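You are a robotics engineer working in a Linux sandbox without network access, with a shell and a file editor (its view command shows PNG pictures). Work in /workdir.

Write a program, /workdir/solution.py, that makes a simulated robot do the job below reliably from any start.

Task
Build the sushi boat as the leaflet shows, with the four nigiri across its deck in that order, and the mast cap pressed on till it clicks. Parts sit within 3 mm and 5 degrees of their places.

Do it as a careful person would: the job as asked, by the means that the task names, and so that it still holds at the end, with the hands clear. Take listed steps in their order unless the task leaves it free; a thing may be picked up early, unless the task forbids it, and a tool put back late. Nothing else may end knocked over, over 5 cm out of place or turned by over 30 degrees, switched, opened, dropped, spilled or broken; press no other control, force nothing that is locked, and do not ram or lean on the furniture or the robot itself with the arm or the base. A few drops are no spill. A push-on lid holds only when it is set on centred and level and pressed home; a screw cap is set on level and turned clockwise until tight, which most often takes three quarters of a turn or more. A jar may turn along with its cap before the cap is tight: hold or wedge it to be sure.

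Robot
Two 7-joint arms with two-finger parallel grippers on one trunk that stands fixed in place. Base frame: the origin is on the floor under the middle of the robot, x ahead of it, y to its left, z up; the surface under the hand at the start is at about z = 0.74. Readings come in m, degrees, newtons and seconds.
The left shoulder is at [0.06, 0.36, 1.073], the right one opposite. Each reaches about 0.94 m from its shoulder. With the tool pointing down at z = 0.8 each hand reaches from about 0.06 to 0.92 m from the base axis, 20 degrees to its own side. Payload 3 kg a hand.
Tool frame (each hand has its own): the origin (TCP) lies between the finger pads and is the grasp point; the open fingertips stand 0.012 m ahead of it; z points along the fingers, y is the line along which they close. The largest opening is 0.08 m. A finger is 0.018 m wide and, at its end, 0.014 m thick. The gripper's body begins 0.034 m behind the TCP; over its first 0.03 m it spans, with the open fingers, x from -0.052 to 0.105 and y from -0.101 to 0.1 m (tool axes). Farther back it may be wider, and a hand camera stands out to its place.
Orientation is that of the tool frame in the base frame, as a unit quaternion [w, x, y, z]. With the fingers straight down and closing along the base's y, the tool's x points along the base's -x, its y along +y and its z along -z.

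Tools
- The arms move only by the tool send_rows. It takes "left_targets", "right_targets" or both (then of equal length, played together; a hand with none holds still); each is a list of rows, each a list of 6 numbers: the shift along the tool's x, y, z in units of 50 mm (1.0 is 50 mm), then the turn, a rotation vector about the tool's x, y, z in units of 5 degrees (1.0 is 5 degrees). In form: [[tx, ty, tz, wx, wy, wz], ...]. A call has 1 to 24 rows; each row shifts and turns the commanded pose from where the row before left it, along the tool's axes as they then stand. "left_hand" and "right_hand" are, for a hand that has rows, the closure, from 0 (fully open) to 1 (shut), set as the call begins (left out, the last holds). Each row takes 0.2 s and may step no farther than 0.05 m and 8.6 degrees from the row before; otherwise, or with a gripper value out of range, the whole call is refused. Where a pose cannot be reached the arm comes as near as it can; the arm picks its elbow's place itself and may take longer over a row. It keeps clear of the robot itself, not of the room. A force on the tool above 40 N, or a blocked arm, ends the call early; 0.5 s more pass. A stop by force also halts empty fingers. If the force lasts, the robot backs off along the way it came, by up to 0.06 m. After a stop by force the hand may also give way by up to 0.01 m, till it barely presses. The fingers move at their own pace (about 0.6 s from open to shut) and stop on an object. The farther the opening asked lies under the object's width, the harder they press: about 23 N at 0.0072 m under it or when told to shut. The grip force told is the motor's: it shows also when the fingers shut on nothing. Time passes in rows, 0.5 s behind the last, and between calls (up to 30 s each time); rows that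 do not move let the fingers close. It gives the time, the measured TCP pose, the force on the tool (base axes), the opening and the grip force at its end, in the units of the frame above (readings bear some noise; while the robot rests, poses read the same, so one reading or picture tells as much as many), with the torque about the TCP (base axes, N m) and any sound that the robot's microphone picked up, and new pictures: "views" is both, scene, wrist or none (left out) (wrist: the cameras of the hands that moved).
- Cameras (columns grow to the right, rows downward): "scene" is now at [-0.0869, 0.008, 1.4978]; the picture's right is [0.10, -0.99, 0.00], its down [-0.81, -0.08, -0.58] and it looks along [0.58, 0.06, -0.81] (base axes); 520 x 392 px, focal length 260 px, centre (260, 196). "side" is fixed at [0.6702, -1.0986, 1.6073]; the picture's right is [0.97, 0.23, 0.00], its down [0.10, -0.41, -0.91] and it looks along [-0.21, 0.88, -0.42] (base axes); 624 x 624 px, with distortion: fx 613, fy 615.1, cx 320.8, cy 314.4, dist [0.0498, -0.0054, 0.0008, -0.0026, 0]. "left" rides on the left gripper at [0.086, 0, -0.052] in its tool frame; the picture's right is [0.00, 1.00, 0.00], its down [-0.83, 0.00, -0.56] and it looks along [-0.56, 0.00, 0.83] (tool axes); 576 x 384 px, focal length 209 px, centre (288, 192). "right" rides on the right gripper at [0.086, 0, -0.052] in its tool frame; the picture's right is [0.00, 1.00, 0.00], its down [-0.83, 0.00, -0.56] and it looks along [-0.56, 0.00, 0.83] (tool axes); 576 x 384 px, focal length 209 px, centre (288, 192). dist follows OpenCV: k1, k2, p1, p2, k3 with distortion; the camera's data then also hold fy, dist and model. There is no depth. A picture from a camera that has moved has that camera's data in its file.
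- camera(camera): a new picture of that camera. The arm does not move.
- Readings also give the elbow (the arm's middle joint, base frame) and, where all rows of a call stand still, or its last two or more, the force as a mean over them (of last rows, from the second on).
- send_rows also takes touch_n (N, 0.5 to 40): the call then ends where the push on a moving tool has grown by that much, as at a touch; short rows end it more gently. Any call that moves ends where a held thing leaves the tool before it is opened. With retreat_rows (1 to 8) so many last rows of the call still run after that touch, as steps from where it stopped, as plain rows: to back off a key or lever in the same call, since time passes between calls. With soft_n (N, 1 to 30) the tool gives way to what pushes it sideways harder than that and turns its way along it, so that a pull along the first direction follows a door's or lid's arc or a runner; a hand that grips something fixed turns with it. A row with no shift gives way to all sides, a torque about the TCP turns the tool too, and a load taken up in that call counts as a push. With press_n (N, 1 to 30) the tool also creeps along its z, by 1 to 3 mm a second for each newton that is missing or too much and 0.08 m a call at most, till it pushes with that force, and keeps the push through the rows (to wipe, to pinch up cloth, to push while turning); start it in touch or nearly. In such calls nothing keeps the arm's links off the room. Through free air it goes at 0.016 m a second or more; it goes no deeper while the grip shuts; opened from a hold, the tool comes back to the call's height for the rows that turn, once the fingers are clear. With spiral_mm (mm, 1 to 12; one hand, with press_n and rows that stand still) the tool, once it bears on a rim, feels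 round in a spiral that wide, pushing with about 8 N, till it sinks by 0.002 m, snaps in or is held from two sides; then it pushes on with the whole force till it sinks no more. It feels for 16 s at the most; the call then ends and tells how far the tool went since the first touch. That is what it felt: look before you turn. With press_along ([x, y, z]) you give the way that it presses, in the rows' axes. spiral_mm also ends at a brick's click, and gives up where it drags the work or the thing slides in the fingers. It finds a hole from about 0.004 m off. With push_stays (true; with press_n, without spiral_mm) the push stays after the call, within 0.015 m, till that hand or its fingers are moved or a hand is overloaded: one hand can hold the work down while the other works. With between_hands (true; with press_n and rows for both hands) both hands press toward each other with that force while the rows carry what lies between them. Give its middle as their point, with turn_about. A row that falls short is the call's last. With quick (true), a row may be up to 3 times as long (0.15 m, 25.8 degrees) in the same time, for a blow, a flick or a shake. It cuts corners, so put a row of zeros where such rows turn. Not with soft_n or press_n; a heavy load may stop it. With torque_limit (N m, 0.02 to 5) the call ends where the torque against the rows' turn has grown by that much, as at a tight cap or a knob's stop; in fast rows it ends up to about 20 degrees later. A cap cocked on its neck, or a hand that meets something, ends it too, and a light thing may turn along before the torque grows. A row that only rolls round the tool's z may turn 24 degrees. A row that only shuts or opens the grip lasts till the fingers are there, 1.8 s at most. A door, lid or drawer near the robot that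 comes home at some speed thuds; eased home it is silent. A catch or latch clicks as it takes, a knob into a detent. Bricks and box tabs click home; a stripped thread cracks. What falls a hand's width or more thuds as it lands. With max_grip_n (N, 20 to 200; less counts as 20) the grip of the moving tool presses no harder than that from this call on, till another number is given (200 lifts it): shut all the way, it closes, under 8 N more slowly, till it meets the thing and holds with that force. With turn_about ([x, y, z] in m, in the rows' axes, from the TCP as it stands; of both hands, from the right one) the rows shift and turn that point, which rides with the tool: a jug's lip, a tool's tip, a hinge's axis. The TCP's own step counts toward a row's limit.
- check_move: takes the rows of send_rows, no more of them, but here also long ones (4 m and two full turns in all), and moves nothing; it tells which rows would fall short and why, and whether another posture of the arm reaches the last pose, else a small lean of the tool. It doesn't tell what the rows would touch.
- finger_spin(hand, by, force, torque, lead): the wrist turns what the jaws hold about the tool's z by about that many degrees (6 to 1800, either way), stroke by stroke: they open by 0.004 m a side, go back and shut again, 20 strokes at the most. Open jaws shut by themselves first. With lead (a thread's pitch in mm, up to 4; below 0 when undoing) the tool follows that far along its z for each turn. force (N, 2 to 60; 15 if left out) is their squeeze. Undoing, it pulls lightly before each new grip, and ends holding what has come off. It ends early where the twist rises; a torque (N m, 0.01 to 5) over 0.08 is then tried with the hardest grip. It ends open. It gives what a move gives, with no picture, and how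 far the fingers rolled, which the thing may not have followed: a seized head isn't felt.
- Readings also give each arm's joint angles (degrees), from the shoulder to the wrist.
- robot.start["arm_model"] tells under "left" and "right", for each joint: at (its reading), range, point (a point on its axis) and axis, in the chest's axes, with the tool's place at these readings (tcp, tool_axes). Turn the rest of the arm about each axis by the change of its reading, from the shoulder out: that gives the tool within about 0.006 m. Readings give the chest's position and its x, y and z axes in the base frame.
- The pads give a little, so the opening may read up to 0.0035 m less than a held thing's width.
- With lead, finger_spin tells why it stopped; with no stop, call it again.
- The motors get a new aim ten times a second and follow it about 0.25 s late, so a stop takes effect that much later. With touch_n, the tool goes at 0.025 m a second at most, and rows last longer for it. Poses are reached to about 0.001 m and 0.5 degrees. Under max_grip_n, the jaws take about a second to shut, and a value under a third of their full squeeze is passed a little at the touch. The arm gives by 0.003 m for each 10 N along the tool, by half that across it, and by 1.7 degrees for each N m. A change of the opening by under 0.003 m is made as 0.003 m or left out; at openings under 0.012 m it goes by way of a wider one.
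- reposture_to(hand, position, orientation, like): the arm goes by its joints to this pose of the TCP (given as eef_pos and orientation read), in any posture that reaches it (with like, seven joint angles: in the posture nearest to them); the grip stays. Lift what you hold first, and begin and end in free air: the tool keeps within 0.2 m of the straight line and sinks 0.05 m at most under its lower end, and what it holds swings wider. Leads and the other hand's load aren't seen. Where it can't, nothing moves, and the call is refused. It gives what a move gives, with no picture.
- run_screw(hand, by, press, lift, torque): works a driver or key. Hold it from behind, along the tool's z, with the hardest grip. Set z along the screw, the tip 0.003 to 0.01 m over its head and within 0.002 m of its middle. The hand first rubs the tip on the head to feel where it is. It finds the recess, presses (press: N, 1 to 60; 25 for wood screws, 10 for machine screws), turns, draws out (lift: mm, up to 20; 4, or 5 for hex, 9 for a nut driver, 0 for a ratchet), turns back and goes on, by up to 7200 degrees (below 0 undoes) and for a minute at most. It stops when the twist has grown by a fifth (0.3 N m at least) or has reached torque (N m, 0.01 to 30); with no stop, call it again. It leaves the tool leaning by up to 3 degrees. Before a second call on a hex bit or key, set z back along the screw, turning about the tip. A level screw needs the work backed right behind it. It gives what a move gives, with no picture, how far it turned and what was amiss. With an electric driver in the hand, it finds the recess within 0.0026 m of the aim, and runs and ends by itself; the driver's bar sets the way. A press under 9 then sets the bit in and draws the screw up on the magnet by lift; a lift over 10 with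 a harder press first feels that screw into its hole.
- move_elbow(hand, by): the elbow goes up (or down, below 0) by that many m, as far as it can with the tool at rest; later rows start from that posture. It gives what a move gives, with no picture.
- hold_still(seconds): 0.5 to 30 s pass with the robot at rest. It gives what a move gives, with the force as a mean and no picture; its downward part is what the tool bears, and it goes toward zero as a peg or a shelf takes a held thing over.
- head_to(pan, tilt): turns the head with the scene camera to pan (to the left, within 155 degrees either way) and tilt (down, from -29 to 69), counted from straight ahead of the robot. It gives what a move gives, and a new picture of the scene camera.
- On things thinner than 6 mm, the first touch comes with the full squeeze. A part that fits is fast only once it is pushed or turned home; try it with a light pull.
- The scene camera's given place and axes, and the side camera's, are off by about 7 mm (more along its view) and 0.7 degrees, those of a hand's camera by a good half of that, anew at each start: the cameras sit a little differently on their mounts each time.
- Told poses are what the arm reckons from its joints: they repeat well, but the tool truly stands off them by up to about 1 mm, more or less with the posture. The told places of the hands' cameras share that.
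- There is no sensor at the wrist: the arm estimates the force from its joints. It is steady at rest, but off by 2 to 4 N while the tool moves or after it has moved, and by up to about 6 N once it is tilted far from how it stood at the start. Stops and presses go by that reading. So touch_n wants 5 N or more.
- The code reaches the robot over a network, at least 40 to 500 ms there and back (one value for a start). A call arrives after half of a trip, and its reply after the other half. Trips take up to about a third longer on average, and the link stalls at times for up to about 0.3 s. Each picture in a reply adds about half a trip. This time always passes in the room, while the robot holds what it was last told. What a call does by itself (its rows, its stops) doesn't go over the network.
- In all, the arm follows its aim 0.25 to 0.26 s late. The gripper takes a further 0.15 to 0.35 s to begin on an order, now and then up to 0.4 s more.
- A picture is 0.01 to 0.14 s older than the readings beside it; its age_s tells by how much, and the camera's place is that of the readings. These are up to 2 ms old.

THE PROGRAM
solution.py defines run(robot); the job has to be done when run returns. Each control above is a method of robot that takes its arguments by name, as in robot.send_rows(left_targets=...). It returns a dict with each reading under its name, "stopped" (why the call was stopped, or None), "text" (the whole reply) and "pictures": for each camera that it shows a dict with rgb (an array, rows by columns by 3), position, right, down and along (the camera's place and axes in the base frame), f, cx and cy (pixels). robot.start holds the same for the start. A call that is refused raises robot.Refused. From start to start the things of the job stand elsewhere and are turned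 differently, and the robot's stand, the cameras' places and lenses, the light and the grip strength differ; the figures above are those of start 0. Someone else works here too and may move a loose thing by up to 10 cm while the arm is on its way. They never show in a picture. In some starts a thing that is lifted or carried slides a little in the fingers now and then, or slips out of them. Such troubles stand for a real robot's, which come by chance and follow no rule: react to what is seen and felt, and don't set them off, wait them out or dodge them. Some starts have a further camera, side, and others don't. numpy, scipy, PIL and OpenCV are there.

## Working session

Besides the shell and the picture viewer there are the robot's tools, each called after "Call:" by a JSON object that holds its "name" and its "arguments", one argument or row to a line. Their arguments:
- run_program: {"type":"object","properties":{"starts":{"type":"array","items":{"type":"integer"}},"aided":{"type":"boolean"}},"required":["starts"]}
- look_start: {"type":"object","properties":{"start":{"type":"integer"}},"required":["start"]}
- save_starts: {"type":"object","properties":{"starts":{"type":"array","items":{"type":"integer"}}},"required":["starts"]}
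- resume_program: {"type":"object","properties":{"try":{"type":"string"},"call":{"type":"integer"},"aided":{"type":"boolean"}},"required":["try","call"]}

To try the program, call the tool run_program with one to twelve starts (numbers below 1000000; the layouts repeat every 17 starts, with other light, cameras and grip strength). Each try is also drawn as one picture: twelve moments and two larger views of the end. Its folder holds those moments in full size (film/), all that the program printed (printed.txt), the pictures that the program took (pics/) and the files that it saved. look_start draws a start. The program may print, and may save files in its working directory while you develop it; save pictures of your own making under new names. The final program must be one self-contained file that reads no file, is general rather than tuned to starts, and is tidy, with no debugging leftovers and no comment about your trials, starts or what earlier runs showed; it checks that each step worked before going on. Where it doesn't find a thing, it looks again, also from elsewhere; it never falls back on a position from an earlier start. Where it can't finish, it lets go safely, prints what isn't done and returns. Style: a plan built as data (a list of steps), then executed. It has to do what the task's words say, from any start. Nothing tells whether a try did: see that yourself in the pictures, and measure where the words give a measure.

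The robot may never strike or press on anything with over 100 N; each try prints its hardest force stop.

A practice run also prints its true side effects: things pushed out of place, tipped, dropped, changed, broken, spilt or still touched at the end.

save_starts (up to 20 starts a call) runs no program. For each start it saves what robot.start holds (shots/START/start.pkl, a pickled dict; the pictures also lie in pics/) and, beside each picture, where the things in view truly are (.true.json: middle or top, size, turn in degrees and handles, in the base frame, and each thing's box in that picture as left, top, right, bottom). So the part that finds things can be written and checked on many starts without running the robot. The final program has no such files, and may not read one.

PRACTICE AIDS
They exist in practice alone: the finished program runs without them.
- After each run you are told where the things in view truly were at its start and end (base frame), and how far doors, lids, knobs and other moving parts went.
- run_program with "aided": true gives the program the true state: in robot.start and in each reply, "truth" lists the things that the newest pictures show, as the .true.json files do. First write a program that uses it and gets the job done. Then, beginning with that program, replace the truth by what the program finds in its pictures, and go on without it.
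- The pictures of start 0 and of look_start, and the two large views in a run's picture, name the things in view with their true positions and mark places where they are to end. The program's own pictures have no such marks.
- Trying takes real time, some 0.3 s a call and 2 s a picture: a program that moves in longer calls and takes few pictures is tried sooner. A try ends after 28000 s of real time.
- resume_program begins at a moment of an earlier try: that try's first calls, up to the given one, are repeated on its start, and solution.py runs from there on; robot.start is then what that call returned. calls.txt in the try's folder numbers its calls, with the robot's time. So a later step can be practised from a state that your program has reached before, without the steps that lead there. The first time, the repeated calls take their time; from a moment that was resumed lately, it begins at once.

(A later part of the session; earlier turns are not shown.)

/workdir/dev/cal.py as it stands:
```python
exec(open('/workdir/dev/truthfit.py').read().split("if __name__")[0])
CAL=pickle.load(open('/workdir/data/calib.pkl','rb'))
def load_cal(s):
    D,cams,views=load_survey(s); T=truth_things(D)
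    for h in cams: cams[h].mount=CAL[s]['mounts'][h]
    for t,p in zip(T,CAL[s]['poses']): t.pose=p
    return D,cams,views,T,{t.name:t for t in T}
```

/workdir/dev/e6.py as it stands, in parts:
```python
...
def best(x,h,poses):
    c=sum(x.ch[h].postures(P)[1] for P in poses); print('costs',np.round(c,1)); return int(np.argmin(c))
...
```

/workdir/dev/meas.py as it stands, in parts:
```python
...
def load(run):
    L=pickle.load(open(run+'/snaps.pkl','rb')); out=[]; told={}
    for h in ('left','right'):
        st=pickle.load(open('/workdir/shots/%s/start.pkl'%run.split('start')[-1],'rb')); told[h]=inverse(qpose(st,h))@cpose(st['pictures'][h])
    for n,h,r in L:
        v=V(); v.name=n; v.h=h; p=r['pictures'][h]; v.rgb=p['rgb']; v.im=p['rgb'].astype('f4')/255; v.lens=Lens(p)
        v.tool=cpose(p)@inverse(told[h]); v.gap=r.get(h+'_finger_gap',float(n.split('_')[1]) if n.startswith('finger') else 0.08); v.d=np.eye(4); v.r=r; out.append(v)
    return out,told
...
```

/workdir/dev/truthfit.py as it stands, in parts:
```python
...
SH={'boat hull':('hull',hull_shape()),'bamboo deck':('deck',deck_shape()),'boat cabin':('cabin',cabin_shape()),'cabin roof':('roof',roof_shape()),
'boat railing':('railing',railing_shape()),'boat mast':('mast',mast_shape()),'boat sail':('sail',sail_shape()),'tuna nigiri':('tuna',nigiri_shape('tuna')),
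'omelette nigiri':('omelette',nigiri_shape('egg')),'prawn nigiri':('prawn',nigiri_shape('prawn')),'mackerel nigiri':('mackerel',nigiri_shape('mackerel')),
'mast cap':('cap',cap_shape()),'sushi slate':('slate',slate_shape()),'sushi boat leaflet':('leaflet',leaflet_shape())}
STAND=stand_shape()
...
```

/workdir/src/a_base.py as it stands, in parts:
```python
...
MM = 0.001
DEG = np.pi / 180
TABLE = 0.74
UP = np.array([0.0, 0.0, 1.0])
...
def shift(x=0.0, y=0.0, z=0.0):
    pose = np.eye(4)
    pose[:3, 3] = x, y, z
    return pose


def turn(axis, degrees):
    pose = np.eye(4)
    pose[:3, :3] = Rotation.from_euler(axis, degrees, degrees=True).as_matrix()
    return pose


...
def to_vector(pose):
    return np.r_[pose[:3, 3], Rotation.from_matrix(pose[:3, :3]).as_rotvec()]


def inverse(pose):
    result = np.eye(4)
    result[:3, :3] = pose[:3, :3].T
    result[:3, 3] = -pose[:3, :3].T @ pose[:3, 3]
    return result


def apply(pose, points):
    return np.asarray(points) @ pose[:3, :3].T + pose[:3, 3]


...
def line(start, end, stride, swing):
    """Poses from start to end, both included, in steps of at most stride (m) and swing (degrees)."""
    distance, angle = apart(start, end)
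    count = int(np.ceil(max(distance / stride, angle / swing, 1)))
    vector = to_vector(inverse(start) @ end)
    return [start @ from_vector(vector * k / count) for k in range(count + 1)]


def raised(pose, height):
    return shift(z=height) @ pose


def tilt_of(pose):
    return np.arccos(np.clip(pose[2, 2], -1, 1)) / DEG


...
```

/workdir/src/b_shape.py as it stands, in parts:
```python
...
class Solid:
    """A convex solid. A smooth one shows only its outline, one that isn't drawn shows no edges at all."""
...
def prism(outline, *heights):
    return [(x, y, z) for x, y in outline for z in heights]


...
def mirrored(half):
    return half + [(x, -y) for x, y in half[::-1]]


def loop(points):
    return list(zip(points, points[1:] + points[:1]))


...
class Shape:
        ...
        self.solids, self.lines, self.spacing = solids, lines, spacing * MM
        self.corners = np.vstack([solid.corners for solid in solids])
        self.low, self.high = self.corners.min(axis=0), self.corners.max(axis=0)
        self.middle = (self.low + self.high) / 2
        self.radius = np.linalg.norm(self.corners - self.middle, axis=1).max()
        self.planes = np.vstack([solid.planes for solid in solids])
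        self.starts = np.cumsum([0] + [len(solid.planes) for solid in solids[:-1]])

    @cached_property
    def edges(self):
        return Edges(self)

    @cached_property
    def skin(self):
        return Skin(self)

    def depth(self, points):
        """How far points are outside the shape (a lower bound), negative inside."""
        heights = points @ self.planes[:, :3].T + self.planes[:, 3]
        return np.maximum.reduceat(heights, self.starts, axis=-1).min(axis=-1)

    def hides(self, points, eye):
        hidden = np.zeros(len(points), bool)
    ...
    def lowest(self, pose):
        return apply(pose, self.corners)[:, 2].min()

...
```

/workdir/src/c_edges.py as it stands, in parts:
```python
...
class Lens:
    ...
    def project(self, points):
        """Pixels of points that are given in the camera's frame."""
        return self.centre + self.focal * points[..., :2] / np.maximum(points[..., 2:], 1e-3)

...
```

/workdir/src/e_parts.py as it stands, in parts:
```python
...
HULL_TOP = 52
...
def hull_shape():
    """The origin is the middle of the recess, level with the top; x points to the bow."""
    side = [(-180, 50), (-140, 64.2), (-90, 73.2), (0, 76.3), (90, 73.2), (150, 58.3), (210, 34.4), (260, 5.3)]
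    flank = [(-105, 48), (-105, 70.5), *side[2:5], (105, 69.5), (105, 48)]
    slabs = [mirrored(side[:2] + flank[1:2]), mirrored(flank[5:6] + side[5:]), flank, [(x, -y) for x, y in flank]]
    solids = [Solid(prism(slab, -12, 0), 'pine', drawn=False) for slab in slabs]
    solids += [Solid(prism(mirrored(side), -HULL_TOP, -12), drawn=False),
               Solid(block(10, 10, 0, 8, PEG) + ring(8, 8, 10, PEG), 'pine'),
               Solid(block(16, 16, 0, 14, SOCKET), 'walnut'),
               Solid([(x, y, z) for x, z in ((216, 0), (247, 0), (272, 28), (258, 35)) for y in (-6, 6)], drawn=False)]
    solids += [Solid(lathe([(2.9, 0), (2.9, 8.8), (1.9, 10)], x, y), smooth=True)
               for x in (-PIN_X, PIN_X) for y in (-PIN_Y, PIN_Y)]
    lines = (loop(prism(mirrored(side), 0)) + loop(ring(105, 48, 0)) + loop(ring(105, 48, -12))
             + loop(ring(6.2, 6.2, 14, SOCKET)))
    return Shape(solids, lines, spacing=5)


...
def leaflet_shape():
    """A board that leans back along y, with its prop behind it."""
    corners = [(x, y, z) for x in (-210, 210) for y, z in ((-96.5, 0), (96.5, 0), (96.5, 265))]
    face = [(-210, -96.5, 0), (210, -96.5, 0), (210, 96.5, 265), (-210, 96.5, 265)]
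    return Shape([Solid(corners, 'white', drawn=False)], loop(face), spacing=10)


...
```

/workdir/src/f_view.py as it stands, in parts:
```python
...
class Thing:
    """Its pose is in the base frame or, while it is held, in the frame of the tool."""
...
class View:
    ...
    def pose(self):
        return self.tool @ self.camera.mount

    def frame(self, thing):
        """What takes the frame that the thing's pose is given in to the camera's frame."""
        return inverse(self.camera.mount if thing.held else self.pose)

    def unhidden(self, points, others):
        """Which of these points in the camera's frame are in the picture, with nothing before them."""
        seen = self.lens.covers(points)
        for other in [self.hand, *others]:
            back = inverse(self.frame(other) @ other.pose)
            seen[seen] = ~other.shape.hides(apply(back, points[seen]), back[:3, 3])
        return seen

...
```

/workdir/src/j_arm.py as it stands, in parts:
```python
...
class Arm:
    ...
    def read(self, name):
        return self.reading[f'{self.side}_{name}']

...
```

```bash
cd /workdir && cat > dev/t5.py <<'E'
import pickle,numpy as np,cv2
np.set_printoptions(precision=2,suppress=True,linewidth=200)
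S=pickle.load(open('data/colours.pkl','rb'))
T=S['table']
def feat(rgb):
    l=np.log(rgb+12.); return np.c_[l[:,0]-l[:,1],l[:,1]-l[:,2],l.mean(1)]
F=feat(T[:,:3]); ref={}
for s in np.unique(T[:,3]):
    for v in range(12):
        m=(T[:,3]==s)&(T[:,4]==v); ref[s,v]=np.median(F[m],axis=0)
R=np.array(list(ref.values())).reshape(-1,12,3)
print('per view mean',R.mean(0).T,'\nstd over starts',R.std(0).T,'\nstd after removing camera mean',(R-np.repeat(R.reshape(-1,2,6,3).mean(2),6,axis=1)).std(0).T)
panels=[]
rng=np.random.default_rng(0)
keys=['table','hull:pine','cabin:pine','stand:oak','deck:green','roof:blue','railing:red','tuna:tuna','prawn:prawn','omelette:egg','mackerel:mackerel','prawn:white','slate:slate','cap:brass','mast:walnut','sail:white']
for k in keys:
    X=S[k]; X=X[rng.choice(len(X),min(len(X),5000),replace=False)]; f=feat(X[:,:3])
    im=np.full((230,460,3),40,'u1')
    for o,(a,b) in enumerate((((f[:,0]+0.7)/2.2,1-(f[:,1]+1)/2.6),((f[:,0]+f[:,1]+1.3)/3.5,1-(f[:,2]-2.5)/3.2))):
        x=np.clip(a*229,0,229).astype(int)+230*o; y=np.clip(b*229,0,229).astype(int)
        im[y,x]=np.clip(X[:,2::-1]*1.0+30,0,255)
    cv2.line(im,(int(0.7/2.2*229),0),(int(0.7/2.2*229),229),(90,90,90)); cv2.line(im,(0,int(229-229/2.6)),(229,int(229-229/2.6)),(90,90,90)); cv2.line(im,(230+int(1.3/3.5*229),0),(230+int(1.3/3.5*229),229),(90,90,90))
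    cv2.rectangle(im,(0,0),(459,229),(255,255,255)); cv2.putText(im,k,(5,15),0,0.5,(0,255,255),1); panels.append(im)
cv2.imwrite('v/d.png',np.vstack([np.hstack(panels[i:i+4]) for i in range(0,16,4)]))
E
python dev/t5.py
```

```text
per view mean [[0.26 0.24 0.26 0.23 0.24 0.27 0.24 0.26 0.24 0.22 0.24 0.21]
 [0.11 0.08 0.11 0.07 0.09 0.13 0.1  0.12 0.09 0.06 0.09 0.05]
 [4.31 4.37 4.34 4.47 4.43 4.23 4.53 4.45 4.56 4.51 4.46 4.63]] 
std over starts [[0.03 0.03 0.04 0.04 0.03 0.03 0.04 0.03 0.03 0.04 0.04 0.04]
 [0.04 0.04 0.03 0.04 0.03 0.03 0.04 0.04 0.04 0.05 0.04 0.04]
 [0.12 0.14 0.1  0.14 0.11 0.13 0.11 0.12 0.1  0.12 0.1  0.09]] 
std after removing camera mean [[0.01 0.01 0.01 0.02 0.01 0.01 0.01 0.01 0.01 0.01 0.01 0.01]
 [0.01 0.01 0.01 0.02 0.01 0.01 0.01 0.01 0.01 0.02 0.01 0.01]
 [0.05 0.06 0.07 0.07 0.07 0.09 0.06 0.1  0.05 0.07 0.08 0.04]]
```

View /workdir/v/d.png

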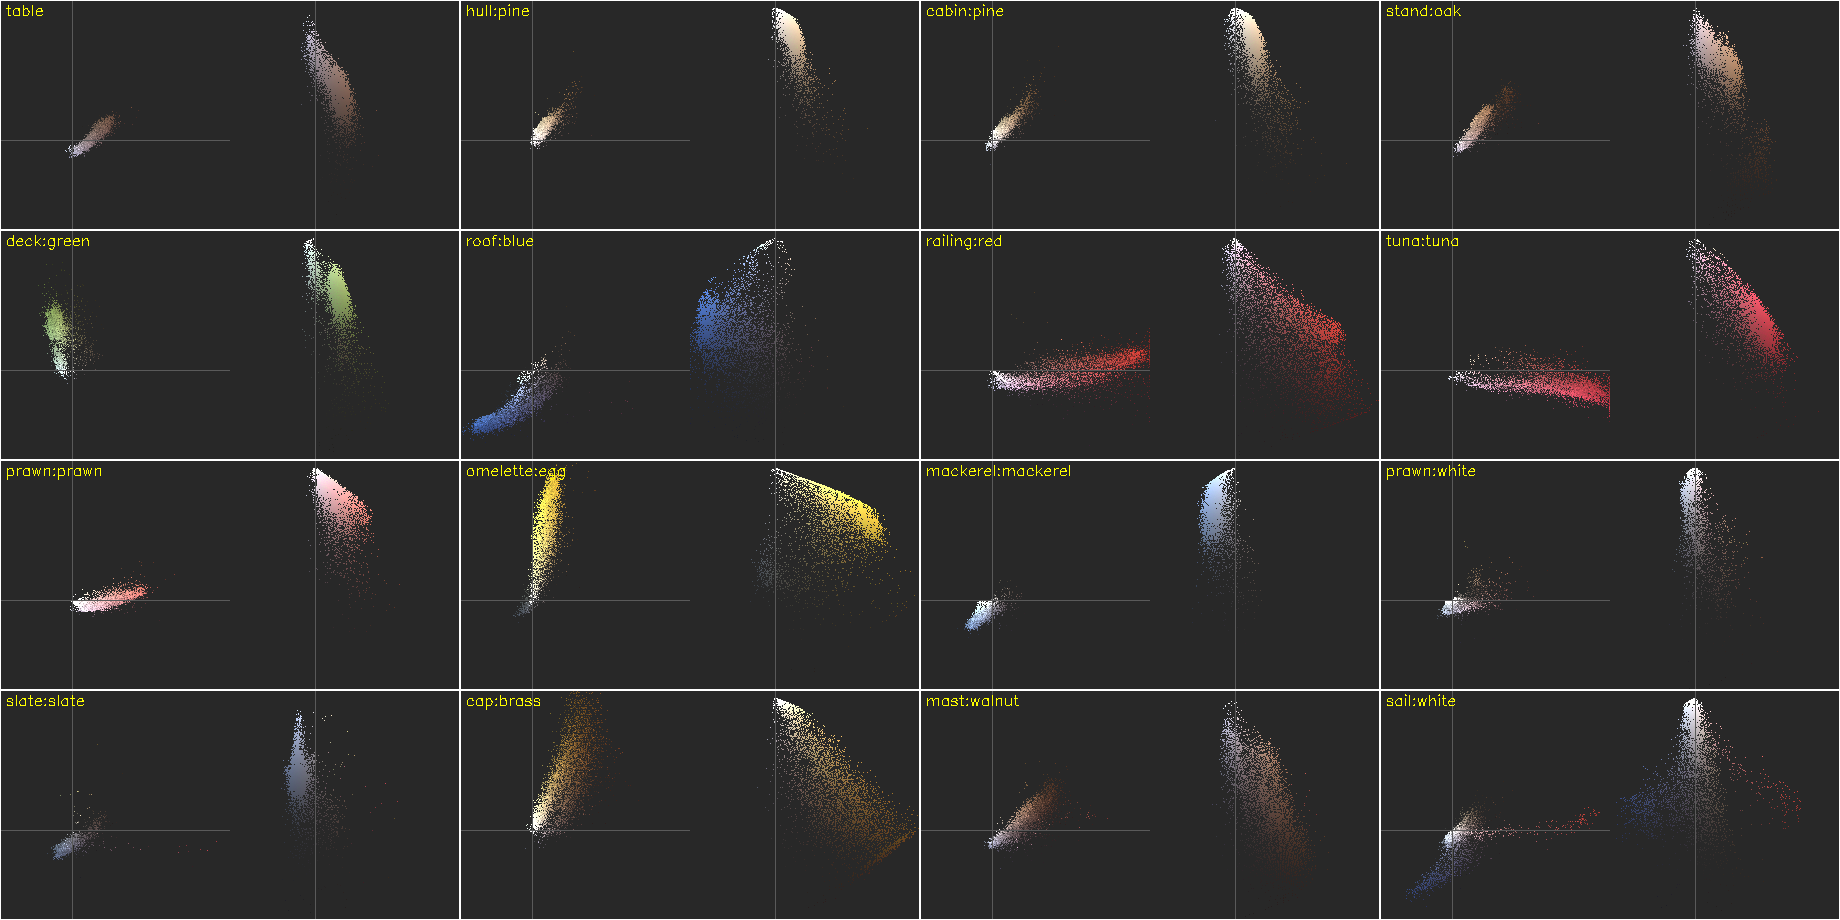

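```bash
cd /workdir && cat > dev/pal.py <<'E'
import pickle,numpy as np,cv2
from scipy.cluster.vq import kmeans2
np.set_printoptions(precision=2,suppress=True,linewidth=200)
S=pickle.load(open('data/colours.pkl','rb')); rng=np.random.default_rng(0)
G={'table':['table'],'walnut':['mast:walnut','deck:walnut','sail:walnut'],'pine':['hull:pine','hull:pine','cabin:pine'],'oak':['stand:oak'],'green':['deck:green'],'blue':['roof:blue'],'red':['railing:red'],
'tuna':['tuna:tuna'],'prawn':['prawn:prawn'],'egg':['omelette:egg'],'mackerel':['mackerel:mackerel'],'white':['tuna:white','mackerel:white','prawn:white','leaflet:white','sail:white'],'slate':['slate:slate'],'brass':['cap:brass']}
X={k:np.vstack([S[n][rng.choice(len(S[n]),4000),:3] for n in v]).astype(float) for k,v in G.items()}
def tone(rgb):
    logs=np.log(rgb+16.); chroma=np.c_[logs[:,0]-logs[:,1],logs[:,1]-logs[:,2]]
    size=np.linalg.norm(chroma,axis=1,keepdims=True)+1e-6
    chroma=chroma*np.arcsinh(size/0.4)*0.4/size
    return np.c_[(chroma[:,0]+chroma[:,1])/0.12,(chroma[:,0]-chroma[:,1])/0.07,logs.mean(1)/0.17]
def like(sw,rgb):
    d=((tone(rgb)[:,None]-tone(sw)[None])**2).sum(2); return ((1+d/6)**-4.5).mean(1)
def fit(x,k):
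    f=tone(x); best=None
    for sd in range(4):
        c,l=kmeans2(f,k,iter=30,minit='++',seed=sd); e=np.linalg.norm(f-c[l],axis=1).mean()
        if best is None or e<best[0]: best=e,c,l
    e,c,l=best; sw=np.array([np.median(x[l==i],axis=0) for i in range(k)]); o=np.argsort(sw.sum(1)); return sw[o],np.bincount(l)[o]/len(l)
P={}
P['table'],_=fit(X['table'],8)
for k,x in X.items():
    if k=='table': continue
    if k not in('walnut',):
        lt=like(P['table'],x); x=x[lt<(0.05 if k in('oak','slate') else 0.012)]
        if k not in('slate','blue','oak','brass'): x=x[x.max(1)>70]
        if k not in('white',): x=x[(x.min(1)<225)]
        if k=='white': x=x[x.max(1)-x.min(1)<45]
        if k=='egg': x=x[x[:,0]-x[:,2]>35]
    sw,_=fit(x,6); l=like(sw,x); x=x[l>np.quantile(l,0.05)]
    P[k],w=fit(x,6); 
for k in P: print(f"    '{k}': '"+' '.join('%02x%02x%02x'%tuple(int(v) for v in c) for c in P[k])+"',")
print(' '*9,' '.join('%5s'%k[:5] for k in P))
for c in P:
    row=[]
    for k,x in X.items():
        L={n:like(P[n],x) for n in P}
        rest=L['table']+(0.3*L['slate'] if c!='slate' else 0)+0.05*sum(L[n] for n in P if n!=c)+0.0003
        row.append(np.clip(np.log(L[c]/rest)/2,-1,1).mean())
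    print('%9s'%c,' '.join('%5.2f'%v for v in row))
E
python dev/pal.py
```

```text
    'table': '231812 3d2b24 503930 55423e 664c42 725b57 6f656c 8f828e',
    'walnut': '221109 342628 543a30 605a3d 6e5855 9b92a1',
    'pine': '77634a 9f886f bba994 c3ab8b e0c8ac dfcfc1',
    'oak': '1e0e06 412413 7d5b41 9d765d a98b7f c6aeb2',
    'green': '5d6a3f 60753b 78904e 819878 8ea663 a6bdaa',
    'blue': '101220 29283e 1b2c59 343f6a 2c4a8c 7d91cc',
    'red': '5b110e 76322e 9a2521 a93b3c 9f5f6d dcb6d4',
    'tuna': '801922 782b2e a72733 bb384b b65465 b77e91',
    'prawn': '8d5450 b17674 d8786f de9898 e9b3ba f1cdd9',
    'egg': '826828 c2a026 c0a347 eecf41 fcec73 ebde99',
    'mackerel': '4d5c75 637494 748bb2 889abb 98b1da bbd2f4',
    'white': '454958 5e5b43 9fa8b9 d0cad1 c4cbdf f6f9ff',
    'slate': '252126 303440 3f4659 484a57 545d73 78829f',
    'brass': '361c09 462803 5c3d20 6b4817 977845 e9d9b3',
          table walnu  pine   oak green  blue   red  tuna prawn   egg macke white slate brass
    table -0.04 -0.26 -0.85 -0.28 -0.98 -0.95 -0.87 -0.96 -0.73 -0.96 -0.92 -0.60 -0.91 -0.86
   walnut -0.38 -0.14 -0.86 -0.33 -0.89 -0.91 -0.82 -0.95 -0.67 -0.86 -0.89 -0.48 -0.93 -0.63
     pine -0.99 -0.88  0.82 -0.32 -0.87 -0.97 -0.96 -0.99 -0.74 -0.81 -0.92 -0.51 -1.00 -0.42
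      oak -0.91 -0.53 -0.04  0.41 -0.98 -0.98 -0.91 -0.96 -0.31 -0.95 -0.98 -0.61 -1.00 -0.48
    green -1.00 -0.93 -0.97 -1.00  0.83 -1.00 -1.00 -1.00 -1.00 -0.64 -0.99 -0.99 -1.00 -0.88
     blue -1.00 -0.96 -1.00 -1.00 -1.00  0.70 -0.99 -1.00 -1.00 -1.00 -0.62 -0.93 -0.91 -1.00
      red -1.00 -0.99 -1.00 -0.99 -1.00 -1.00  0.64  0.11 -0.22 -1.00 -1.00 -0.94 -1.00 -1.00
     tuna -1.00 -1.00 -1.00 -1.00 -1.00 -1.00  0.05  0.84 -0.57 -1.00 -1.00 -0.97 -0.99 -1.00
    prawn -0.99 -0.96 -0.97 -0.80 -1.00 -1.00 -0.59 -0.79  0.68 -1.00 -1.00 -0.85 -1.00 -1.00
      egg -1.00 -0.97 -0.97 -1.00 -0.67 -1.00 -1.00 -1.00 -1.00  0.64 -1.00 -1.00 -1.00 -0.48
 mackerel -0.98 -0.91 -0.94 -0.98 -0.94 -0.70 -0.96 -0.99 -0.90 -0.98  0.64 -0.25 -0.44 -0.97
    white -0.97 -0.79 -0.37 -0.83 -0.82 -0.87 -0.91 -0.97 -0.57 -0.81 -0.10  0.10 -0.30 -0.70
    slate -0.94 -0.83 -0.99 -0.99 -0.98 -0.31 -0.98 -1.00 -0.99 -0.87  0.37 -0.49  0.85 -0.99
    brass -1.00 -0.87  0.01 -0.87 -0.85 -0.99 -0.99 -1.00 -0.99 -0.57 -0.99 -0.94 -1.00  0.63
```

```bash
cd /workdir && python - <<'E'
p='src/e_parts.py'; s=open(p).read()
s=s.replace("Solid(prism(mirrored(side), -HULL_TOP, -12), drawn=False)","Solid(prism(mirrored(side), -HULL_TOP, -12), 'walnut', drawn=False)")
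s=s.replace("""    corners = [(x, y, z) for x in (-210, 210) for y, z in ((-96.5, 0), (96.5, 0), (96.5, 265))]
    face = [(-210, -96.5, 0), (210, -96.5, 0), (210, 96.5, 265), (-210, 96.5, 265)]
    return Shape([Solid(corners, 'white', drawn=False)], loop(face), spacing=10)
""","""    face = [(-210, -96.5, 2), (210, -96.5, 2), (210, 96.5, 267), (-210, 96.5, 267)]
    back = [(x, y + 2, z - 2) for x, y, z in face]
    prop = back + [(x, 98.5, 0) for x in (-210, 210)]
    return Shape([Solid(face + back, 'white', drawn=False), Solid(prop, drawn=False)], loop(face), spacing=10)
""")
open(p,'w').write(s)
p='src/b_shape.py'; s=open(p).read()
s=s.replace("""    def depth(self, points):""","""    @cached_property
    def probes(self):
        \"\"\"Indices of a few hundred points of the skin whose colours stand out from the table.\"\"\"
        index = np.flatnonzero(~np.isin(self.skin.colours, ['', 'walnut']))
        return np.random.default_rng(0).permutation(index)[:300]

    def depth(self, points):""")
open(p,'w').write(s)
E
cat > src/c_hues.py <<'E'


# ---------------------------------------------------------------- colours

PALETTE = {
    'table': '231812 3d2b24 503930 55423e 664c42 725b57 6f656c 8f828e',
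    'walnut': '221109 342628 543a30 6e5855 9b92a1',
    'pine': '77634a 9f886f bba994 c3ab8b e0c8ac dfcfc1 f8e6cc',
    'oak': '412413 7d5b41 9d765d a98b7f c6aeb2',
    'green': '5d6a3f 60753b 78904e 819878 8ea663 a6bdaa',
    'blue': '101220 29283e 1b2c59 343f6a 2c4a8c 7d91cc',
    'red': '5b110e 76322e 9a2521 a93b3c 9f5f6d dcb6d4',
    'tuna': '801922 782b2e a72733 bb384b b65465 b77e91',
    'prawn': '8d5450 b17674 d8786f de9898 e9b3ba f1cdd9',
    'egg': '826828 c2a026 c0a347 eecf41 fcec73 ebde99',
    'mackerel': '4d5c75 637494 748bb2 889abb 98b1da bbd2f4',
    'white': '8c8c94 9fa8b9 b4b4bc d0cad1 c4cbdf f6f9ff',
    'slate': '303440 3f4659 484a57 545d73 78829f',
    'brass': '361c09 462803 6b4817 977845 a07c24 e8cc70',
}


def tone(rgb):
    """Colours as points in a space in which one unit is about what a material varies by."""
    logs = np.log(rgb + 16.0)
    chroma = logs[:, :2] - logs[:, 1:]
    size = np.linalg.norm(chroma, axis=1, keepdims=True) / 0.4 + 1e-6
    chroma = chroma * np.arcsinh(size) / size
    return np.c_[chroma @ [1, 1] / 0.12, chroma @ [1, -1] / 0.07, logs.mean(axis=1) / 0.17]


@lru_cache(maxsize=None)
def likelihoods(material):
    """How well each of 64 x 64 x 64 colours suits the material."""
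    swatches = tone(np.array([list(bytes.fromhex(code)) for code in PALETTE[material].split()]))
    colours = tone(np.indices((64, 64, 64)).reshape(3, -1).T * 4 + 2)
    return np.mean([(1 + ((colours - swatch) ** 2).sum(axis=1) / 6) ** -4.5 for swatch in swatches], axis=0)


@lru_cache(maxsize=None)
def odds(material, instead):
    """How far each colour speaks for the material (up to 1) or against it (down to -1)."""
    rivals = likelihoods(instead) + 0.05 * sum(likelihoods(other) for other in PALETTE if other != material)
    return np.clip(np.log(likelihoods(material) / (rivals + 3e-4)) / 2, -1, 1).astype(np.float32)
E
python - <<'E'
p='/workdir/src/f_view.py'; s=open(p).read()
s+='''
    def outline(self, thing, solid):
        """The pixels that a solid of a thing covers, as a polygon."""
        corners = apply(self.frame(thing) @ thing.pose, solid.corners)
        ahead, behind = corners[corners[:, 2] > 0.01], corners[corners[:, 2] <= 0.01]
        cuts = [a + (b - a) * (a[2] - 0.01) / (a[2] - b[2]) for a in ahead for b in behind]
        pixels = self.lens.project(np.vstack([ahead, *cuts])) if len(ahead) else [(-9, -9)]
        return cv2.convexHull(np.round(pixels).astype(np.int32))

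    def evidence(self, material, scene):
        """For each pixel, how far it speaks for the material; known things account for the pixels they cover."""
        coarse = self.rgb.astype(np.int32) // 4
        codes = (coarse[..., 0] * 64 + coarse[..., 1]) * 64 + coarse[..., 2]
        result = odds(material, 'table')[codes]
        covers = {}
        for thing in [self.hand, *scene]:
            for solid in thing.shape.solids:
                cover = covers.setdefault(solid.colour, np.zeros(codes.shape, np.uint8))
                cv2.fillConvexPoly(cover, self.outline(thing, solid), 1)
        for colour, cover in covers.items():
            inside = cv2.dilate(cover, np.ones((3, 3), np.uint8)) > 0
            beyond = odds(material, colour)[codes[inside]] if colour else 0
            result[inside] = np.maximum(np.minimum(result[inside], beyond), -1 if colour == 'slate' else 0)
        result[[0, -1]] = result[:, [0, -1]] = 0
        return result
'''
open(p,'w').write(s)
E
cat > src/h_find.py <<'E'


# ---------------------------------------------------------------- finding things

WORK_AREA = np.array([(0.15, -0.75), (1.05, 0.75)])


class Search:
    """Tries poses of a shape against the colours in some pictures."""

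    def __init__(self, shape, views, scene):
        self.shape, self.views, self.random = shape, views, np.random.default_rng(0)
        skin, probes = shape.skin, shape.probes
        self.points, self.normals = skin.points[probes], skin.normals[probes]
        materials, self.layers = np.unique(skin.colours[probes], return_inverse=True)
        self.maps = [np.array([view.evidence(material, scene) for material in materials]) for view in views]

    def scores(self, poses):
        """For each pose: the evidence for it, and the most that these pictures could give."""
        total, most = np.zeros((2, len(poses)))
        for view, maps in zip(self.views, self.maps):
            local = (inverse(view.pose) @ poses).astype(np.float32)
            near = view.lens.covers(local[:, :3, :3] @ self.shape.middle + local[:, :3, 3], -100)
            axes, origins = local[near, :3, :3], local[near, None, :3, 3]
            points = self.points.astype(np.float32) @ axes.transpose(0, 2, 1) + origins
            facing = -((origins @ axes)[:, 0] @ self.normals.T + (self.points * self.normals).sum(axis=1))
            weights = np.maximum(facing, 0) / np.linalg.norm(points, axis=2) / len(self.points)
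            pixels = np.clip(view.lens.project(points) + 0.5, 0, view.lens.size - 1).astype(int)
            values = maps[self.layers, pixels[..., 1], pixels[..., 0]]
            total[near] += (weights * values).sum(axis=1)
            most[near] += (weights * (values != 0)).sum(axis=1)
        return total, most

    def guesses(self, rests, lifts, count):
        """Poses that put some point of the shape on the line of sight through a pixel of its colour."""
        main = np.bincount(self.layers).argmax()
        rays = []
        for view, maps in zip(self.views, self.maps):
            rows, columns = np.nonzero(cv2.blur(maps[main], (3, 3)) > 0.3)
            sights = np.c_[(np.c_[columns, rows] - view.lens.centre) / view.lens.focal, np.ones(len(rows))]
            rays.append(np.c_[np.tile(view.pose[:3, 3], (len(rows), 1)), sights @ view.pose[:3, :3].T])
        rays = np.vstack(rays)
        if not len(rays):
            return np.zeros((0, 4, 4))
        rays = self.random.choice(rays, 4 * count)
        resting = np.array([raised(rest, TABLE + lift * MM - self.shape.lowest(rest)) for rest in rests for lift in lifts])
        poses = self.random.choice(resting, len(rays))
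        spins = Rotation.from_rotvec(np.outer(self.random.uniform(0, 2 * np.pi, len(rays)), UP))
        poses[:, :3, :3] = spins.as_matrix() @ poses[:, :3, :3]
        points = self.random.choice(self.points[self.layers == main], len(rays))
        points = (poses[:, :3, :3] @ points[..., None])[..., 0] + poses[:, :3, 3]
        reach = (points[:, 2] - rays[:, 2]) / np.minimum(rays[:, 5], -0.01)
        poses[:, :3, 3] += rays[:, :3] + reach[:, None] * rays[:, 3:] - points
        inside = ((poses[:, :2, 3] > WORK_AREA[0]) & (poses[:, :2, 3] < WORK_AREA[1])).all(axis=1)
        return poses[inside][:count]

    def climb(self, poses, slack, rounds=12, brood=30):
        """Improves each pose by trying others ever nearer to it."""
        for scale in np.geomspace(1, 0.1, rounds):
            steps = self.random.normal(size=(len(poses), brood, 6)) * np.multiply(slack, FIT_UNITS) * scale
            steps[:, 0] = 0
            steps, tried = steps.reshape(-1, 6), np.repeat(poses, brood, axis=0)
            middles = tried[:, :3, :3] @ self.shape.middle + tried[:, :3, 3] + steps[:, :3]
            tried[:, :3, :3] = Rotation.from_rotvec(steps[:, 3:]).as_matrix() @ tried[:, :3, :3]
            tried[:, :3, 3] = middles - tried[:, :3, :3] @ self.shape.middle
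            tried[:, 2, 3] = np.maximum(tried[:, 2, 3], TABLE - (tried[:, 2, :3] @ self.shape.corners.T).min(axis=1))
            best = self.scores(tried)[0].reshape(-1, brood).argmax(axis=1)
            poses = tried.reshape(-1, brood, 4, 4)[np.arange(len(poses)), best]
        return poses

    def best(self, rests, lifts, slack):
        """The likeliest poses, the best first."""
        poses = self.guesses(rests, lifts, 2500)
        if len(poses):
            poses = self.climb(poses[np.argsort(-self.scores(poses)[0])[:12]], slack)
        return poses[np.argsort(-self.scores(poses)[0])]
E
cat > dev/t6.py <<'E'
exec(open('/workdir/dev/cal.py').read())
def symerr(t,P,n):
    best=None
    for k in range(n):
        d=inverse(t.pose)@P@turn('z',360*k/n); a=np.linalg.norm(to_vector(d)[3:])/DEG
        if best is None or a<best: best=a
    return np.linalg.norm(apply(P,t.shape.middle)-t.middle)/MM,best
SYM=dict(hull=1,leaflet=1,slate=2,deck=2,stand=1,railing=2,roof=4,cabin=4,tuna=2,omelette=2,prawn=2,mackerel=2,cap=72)
I=np.eye(4)
def moved(shape,pose): return [Solid(apply(pose,s.corners)/MM,s.colour,s.smooth,s.drawn) for s in shape.solids]
RACK=Shape(STAND.solids+moved(SH['boat sail'][1],shift(-0.008,0.045,0.026)),spacing=5)
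for s in (map(int,sys.argv[1:]) if sys.argv[1:] else STARTS):
    D,cams,views,T,N=load_cal(s); scene=[]; line_=f'{s:2d}'; t0=time.time()
    for n in ['hull','leaflet','slate','deck','stand','railing','railing','roof','cabin','tuna','omelette','prawn','mackerel','cap']:
        sh=RACK if n=='stand' else N[n].shape
        rests=[I]; lifts=[0]; slack=(15,15,0,0,0,8)
        if n in('tuna','omelette','prawn','mackerel'): rests=[I,turn('y',90)]; lifts=[0,6,12]; slack=(6,6,5,12,12,15)
        if n=='cap': rests=[I,turn('y',85)]; slack=(4,4,0,0,0,30)
        if n in('roof','cabin','railing'): slack=(8,8,0,0,0,12)
        S=Search(sh,views,scene); P=S.best(rests,lifts,slack); sc,most=S.scores(P)
        t=min((t for t in T if t.name==n),key=lambda t:np.linalg.norm(t.middle-apply(P[0],t.shape.middle)))
        d,a=symerr(t,P[0],SYM[n])
        if t.tilt and n!='cap': a=abs(tilt_of(P[0])-t.tilt)
        line_+=f' {n[:4]} {d:.0f}/{a:.0f} {sc[0]/most[0]:.2f}'+('!' if d>8 or a>15 else ' ')
        scene.append(Thing(n,t.shape,P[0]))
        if n=='stand': scene+=[N['mast'],N['sail']]
    print(line_,'%.0fs'%(time.time()-t0),flush=True)
E
python dev/t6.py 0 4 8 13 16
```

```text
 0 hull 3/0 0.83  leaf 6/0 0.54  slat 2/1 0.86  deck 3/1 0.85  stan 3/3 0.34  rail 3/1 0.58  rail 1/0 0.42  roof 2/2 0.82  cabi 255/27 1.00! tuna 3/4 0.60  omel 6/5 0.29  praw 2/3 0.67  mack 1/3 0.81  cap 6/85 0.53! 21s
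 4 hull 1/0 0.79  leaf 81/77 0.29! slat 1/0 0.85  deck 1/0 0.84  stan 4/3 0.26  rail 1/1 0.75  rail 2/0 0.66  roof 1/4 0.83  cabi 367/32 1.00! tuna 2/3 0.79  omel 3/7 0.61  praw 4/4 0.42  mack 399/112 0.91! cap 5/85 0.14! 20s
 8 hull 1/0 0.70  leaf 5/1 0.70  slat 5/1 0.90  deck 1/0 0.75  stan 224/76 0.61! rail 2/1 0.78  rail 1/1 0.51  roof 1/3 0.82  cabi 319/35 0.94! tuna 1/1 0.80  omel 3/7 0.64  praw 3/2 0.68  mack 4/3 0.82  cap 6/85 0.17! 20s
13 hull 0/0 0.80  leaf 10/1 0.63! slat 2/1 0.87  deck 4/1 0.83  stan 2/2 0.22  rail 1/0 0.52  rail 4/0 0.61  roof 1/2 0.81  cabi 398/15 1.00! tuna 1/3 0.77  omel 7/20 0.29! praw 2/3 0.67  mack 3/6 0.77  cap 5/85 0.58! 20s
16 hull 1/0 0.82  leaf 7/1 0.67  slat 1/1 0.73  deck 0/0 0.85  stan 316/69 0.37! rail 3/0 0.73  rail 3/0 0.54  roof 2/1 0.82  cabi 291/3 0.97! tuna 0/4 0.73  omel 3/6 0.60  praw 2/2 0.70  mack 1/5 0.77  cap 6/170 0.29! 19s
```

```bash
cd /workdir && python - <<'E'
p='src/e_parts.py'; s=open(p).read()
s=s.replace("""    solids += [Solid(prism(mirrored(side), -HULL_TOP, -12), 'walnut', drawn=False),""","""    solids += [Solid(prism(mirrored(side), -14, -12), 'pine', drawn=False),
               Solid(prism(mirrored(side), -HULL_TOP, -14), 'walnut', drawn=False),""")
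open(p,'w').write(s)
p='dev/t6.py'; s=open(p).read()
s=s.replace("        scene.append","        if d>15: line_+=str(apply(P[0],sh.middle))\n        scene.append")
open(p,'w').write(s)
E
(python dev/t6.py 0 1 2 3 4 5 6 7 8 9 10 11 12 > /tmp/a.txt &  python dev/t6.py 13 14 15 16 17 21 22 23 25 27 29 30 > /tmp/b.txt; wait); cat /tmp/a.txt /tmp/b.txt | cut -c1-330
```

```text
 0 hull 0/0 0.83  leaf 4/0 0.54  slat 3/1 0.87  deck 2/1 0.86  stan 3/3 0.34  rail 3/0 0.58  rail 2/0 0.42  roof 1/2 0.83  cabi 1/1 0.67  tuna 3/8 0.60  omel 4/1 0.30  praw 2/2 0.68  mack 1/2 0.81  cap 6/85 0.53! 32s
 1 hull 1/1 0.76  leaf 9/1 0.61! slat 1/0 0.72  deck 4/0 0.68  stan 1/1 0.19  rail 2/0 0.60  rail 2/0 0.34  roof 2/1 0.80  cabi 3/6 0.57  tuna 1/6 0.75  omel 4/12 0.63  praw 1/10 0.75  mack 1/5 0.88  cap 1/9 0.43  26s
 2 hull 1/0 0.83  leaf 62/1 0.73![ 0.9  -0.03  0.87] slat 4/0 0.80  deck 1/0 0.86  stan 287/67 0.47![ 0.6  -0.02  0.8 ] rail 2/0 0.83  rail 0/0 0.69  roof 1/0 0.79  cabi 1/1 0.69  tuna 3/1 0.63  omel 3/6 0.55  praw 1/3 0.65  mack 8/13 0.38  cap 309/119 0.78![ 0.47 -0.16  0.75] 27s
 3 hull 0/0 0.86  leaf 4/1 0.56  slat 1/1 0.70  deck 1/0 0.87  stan 2/2 0.36  rail 0/0 0.89  rail 2/0 0.79  roof 2/4 0.44  cabi 1/1 0.86  tuna 1/4 0.87  omel 1/2 0.58  praw 2/5 0.54  mack 1/4 0.87  cap 6/85 0.58! 26s
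 4 hull 2/0 0.78  leaf 177/77 0.76![1.05 0.24 0.87] slat 1/0 0.85  deck 1/0 0.84  stan 3/4 0.26  rail 2/0 0.79  rail 2/0 0.66  roof 2/1 0.84  cabi 3/2 0.91  tuna 1/3 0.79  omel 3/4 0.60  praw 4/4 0.43  mack 527/81 0.71![ 0.83 -0.04  0.75] cap 5/85 0.13! 27s
 5 hull 1/0 0.84  leaf 36/1 0.51![ 0.88 -0.07  0.87] slat 2/2 0.62  deck 1/0 0.84  stan 3/3 0.42  rail 0/0 0.82  rail 3/1 0.39  roof 2/1 0.85  cabi 1/2 0.89  tuna 1/5 0.68  omel 4/8 0.44  praw 2/6 0.63  mack 2/2 0.80  cap 306/144 0.86![ 0.64 -0.12  0.75] 26s
 6 hull 0/0 0.79  leaf 5/1 0.60  slat 1/0 0.81  deck 1/0 0.79  stan 275/70 0.50![ 0.61 -0.08  0.8 ] rail 1/1 0.79  rail 0/0 0.89  roof 1/3 0.50  cabi 0/1 0.84  tuna 2/1 0.65  omel 3/5 0.58  praw 3/15 0.51  mack 1/4 0.85  cap 5/85 0.53! 27s
 7 hull 1/0 0.87  leaf 6/1 0.60  slat 1/0 0.74  deck 1/1 0.89  stan 2/1 0.15  rail 3/0 0.79  rail 3/1 0.71  roof 1/1 0.80  cabi 1/0 0.82  tuna 1/1 0.67  omel 4/6 0.66  praw 1/2 0.68  mack 2/2 0.60  cap 7/85 0.74! 26s
 8 hull 3/1 0.74  leaf 5/1 0.70  slat 2/0 0.89  deck 2/0 0.76  stan 173/165 0.49![ 0.62 -0.03  0.8 ] rail 2/1 0.78  rail 1/1 0.51  roof 2/2 0.81  cabi 1/1 0.73  tuna 1/1 0.80  omel 2/11 0.68  praw 3/2 0.68  mack 4/1 0.83  cap 6/85 0.17! 28s
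 9 hull 1/0 0.80  leaf 10/1 0.59! slat 3/0 0.64  deck 2/1 0.82  stan 500/150 0.58![ 0.98 -0.16  0.8 ] rail 3/0 0.80  rail 2/0 0.68  roof 679/0 0.81![ 0.19 -0.25  0.76] cabi 1/1 0.89  tuna 1/4 0.81  omel 3/10 0.21  praw 4/11 0.42  mack 4/13 0.72  cap 4/85 0.43! 27s
10 hull 1/0 0.81  leaf 4/1 0.60  slat 5/0 0.52  deck 9/0 0.80! stan 2/1 0.32  rail 1/0 0.83  rail 3/0 0.65  roof 3/1 0.79  cabi 2/2 0.61  tuna 1/2 0.80  omel 4/4 0.57  praw 1/5 0.70  mack 6/12 0.57  cap 4/85 0.39! 26s
11 hull 1/0 0.78  leaf 3/1 0.62  slat 4/1 0.75  deck 2/1 0.78  stan 5/3 0.09  rail 2/0 0.68  rail 3/0 0.76  roof 1/1 0.79  cabi 2/1 0.77  tuna 2/3 0.64  omel 5/6 0.56  praw 2/7 0.45  mack 4/7 0.36  cap 4/162 0.51! 26s
12 hull 2/0 0.72  leaf 8/0 0.52  slat 4/1 0.56  deck 2/0 0.80  stan 750/165 0.45![0.99 0.27 0.8 ] rail 1/0 0.73  rail 1/0 0.77  roof 1/1 0.81  cabi 1/1 0.62  tuna 1/3 0.76  omel 4/5 0.21  praw 5/18 0.49! mack 2/1 0.68  cap 5/85 0.54! 19s
13 hull 2/0 0.80  leaf 10/1 0.63! slat 2/1 0.87  deck 4/1 0.83  stan 2/2 0.22  rail 1/0 0.52  rail 1/1 0.61  roof 1/3 0.81  cabi 2/3 0.81  tuna 1/0 0.77  omel 7/19 0.28! praw 2/3 0.67  mack 2/5 0.77  cap 5/85 0.58! 31s
14 hull 6/1 0.79  leaf 15/2 0.92! slat 2/0 0.80  deck 1/0 0.86  stan 3/2 0.31  rail 0/0 0.86  rail 3/0 0.68  roof 1/0 0.77  cabi 1/0 0.84  tuna 4/3 0.59  omel 4/4 0.52  praw 2/20 0.44! mack 510/67 0.74![0.8  0.05 0.75] cap 4/85 0.35! 27s
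15 hull 1/0 0.81  leaf 6/1 0.64  slat 2/0 0.81  deck 1/1 0.82  stan 5/2 0.33  rail 2/0 0.75  rail 1/0 0.58  roof 2/2 0.74  cabi 4/1 0.79  tuna 2/4 0.71  omel 2/3 0.65  praw 3/6 0.63  mack 1/11 0.57  cap 3/168 0.41! 27s
16 hull 3/0 0.80  leaf 5/0 0.67  slat 1/0 0.73  deck 0/0 0.85  stan 2/4 0.17  rail 3/0 0.73  rail 3/0 0.54  roof 2/0 0.82  cabi 2/1 0.66  tuna 0/4 0.73  omel 2/8 0.60  praw 1/4 0.69  mack 1/3 0.77  cap 5/162 0.31! 26s
17 hull 1/0 0.87  leaf 8/1 0.51! slat 1/1 0.59  deck 1/0 0.89  stan 2/2 0.28  rail 2/0 0.89  rail 2/0 0.83  roof 1/2 0.70  cabi 2/1 0.74  tuna 2/3 0.58  omel 4/5 0.49  praw 1/4 0.73  mack 1/6 0.64  cap 6/85 0.56! 26s
21 hull 3/0 0.80  leaf 108/23 0.46![0.95 0.23 0.87] slat 1/1 0.82  deck 1/0 0.83  stan 3/2 0.40  rail 1/0 0.82  rail 1/0 0.69  roof 1/1 0.86  cabi 0/3 0.94  tuna 1/2 0.80  omel 3/5 0.67  praw 4/5 0.52  mack 1/5 0.62  cap 1/1 0.23  27s
22 hull 1/0 0.85  leaf 37/1 0.54![ 0.88 -0.07  0.87] slat 1/0 0.66  deck 1/1 0.89  stan 3/3 0.37  rail 1/0 0.88  rail 5/0 0.61  roof 1/0 0.74  cabi 1/2 0.89  tuna 1/6 0.60  omel 4/10 0.46  praw 2/10 0.67  mack 3/7 0.72  cap 286/138 0.61![ 0.45 -0.12  0.75] 27s
23 hull 1/0 0.73  leaf 6/1 0.56  slat 4/0 0.81  deck 3/1 0.75  stan 277/77 0.47![ 0.62 -0.08  0.8 ] rail 1/0 0.86  rail 3/0 0.76  roof 2/0 0.54  cabi 0/2 0.75  tuna 1/0 0.65  omel 4/0 0.39  praw 4/10 0.50  mack 1/3 0.86  cap 4/85 0.58! 27s
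25 hull 1/0 0.81  leaf 5/0 0.65  slat 4/0 0.90  deck 1/1 0.84  stan 2/2 0.29  rail 1/0 0.87  rail 1/1 0.57  roof 1/0 0.93  cabi 1/1 0.78  tuna 1/4 0.79  omel 2/16 0.40! praw 1/2 0.81  mack 4/1 0.69  cap 6/85 0.28! 27s
27 hull 1/0 0.81  leaf 5/1 0.47  slat 12/1 0.59! deck 9/0 0.78! stan 3/0 0.17  rail 1/0 0.67  rail 2/0 0.55  roof 1/2 0.80  cabi 2/1 0.59  tuna 2/1 0.78  omel 4/4 0.53  praw 2/16 0.63! mack 2/3 0.61  cap 4/85 0.46! 27s
29 hull 1/0 0.83  leaf 5/1 0.66  slat 2/2 0.52  deck 1/1 0.85  stan 2/1 0.35  rail 2/1 0.58  rail 2/0 0.51  roof 1/1 0.90  cabi 1/2 0.77  tuna 1/2 0.75  omel 6/11 0.27  praw 5/41 0.49! mack 1/3 0.85  cap 4/85 0.39! 26s
30 hull 1/0 0.77  leaf 10/1 0.62! slat 2/0 0.85  deck 2/0 0.76  stan 2/1 0.13  rail 1/0 0.55  rail 2/1 0.46  roof 0/2 0.76  cabi 3/3 0.84  tuna 3/6 0.74  omel 9/14 0.22! praw 2/6 0.60  mack 2/9 0.75  cap 5/85 0.54! 26s
```

```bash
cd /workdir && cat >> dev/pal.py <<'E'
for k,n in (('sail',['sail:white']),('leaflet',['leaflet:white']),('egg',['omelette:egg']),('rice',['tuna:white','mackerel:white','prawn:white','omelette:white'])):
    x=np.vstack([S[m][:,:3] for m in n]).astype(float); x=x[rng.choice(len(x),6000)]
    sw,w=fit(x,9); print(k,' '.join('%02x%02x%02x(%.2f)'%(*tuple(int(v) for v in c),ww) for c,ww in zip(sw,w)))
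E
python dev/pal.py | tail -4; python - <<'E'
exec(open('/workdir/dev/cal.py').read())
ims=[]
for s,n in ((13,'omelette'),(13,'tuna'),(4,'prawn'),(29,'prawn'),(12,'omelette'),(8,'cap'),(0,'cap')):
    D,cams,views,T,N=load_cal(s); f=N[n]; row=[]
    for v in views:
        p=apply(v.frame(f),f.middle)[None]
        if v.unhidden(p,[])[0] and len(row)<8:
            im=cv2.getRectSubPix(v.rgb,(50,50),tuple(v.lens.project(p)[0]))[::-1,::-1,::-1]; row.append(cv2.resize(np.ascontiguousarray(im),(150,150),interpolation=cv2.INTER_CUBIC))
    ims.append(np.hstack(row+[row[0]*0]*(8-len(row))))
cv2.imwrite('v/d.png',np.vstack(ims))
E
```

```text
sail 1b1514(0.06) 2b2535(0.06) 372e2c(0.09) 1e284e(0.09) 882423(0.03) 4d4b58(0.08) 6e6160(0.10) 999398(0.22) ccc9d2(0.27)
leaflet 312c2d(0.06) 4b2328(0.01) 535637(0.03) 6f5559(0.03) 64646c(0.11) 7a6d58(0.07) 969aaa(0.20) b2b2be(0.15) ccd1e4(0.34)
egg 3a3221(0.06) 2f3234(0.07) 4e3b11(0.03) 988039(0.11) bd9b24(0.21) e5c53a(0.21) f0db5f(0.16) e9db86(0.09) e6dfbe(0.05)
rice 262529(0.05) 33281d(0.06) 3a2323(0.03) 4b484e(0.13) 6b5942(0.04) 8e696e(0.04) 7a7a83(0.18) aeb2c3(0.27) eef1f8(0.20)
```

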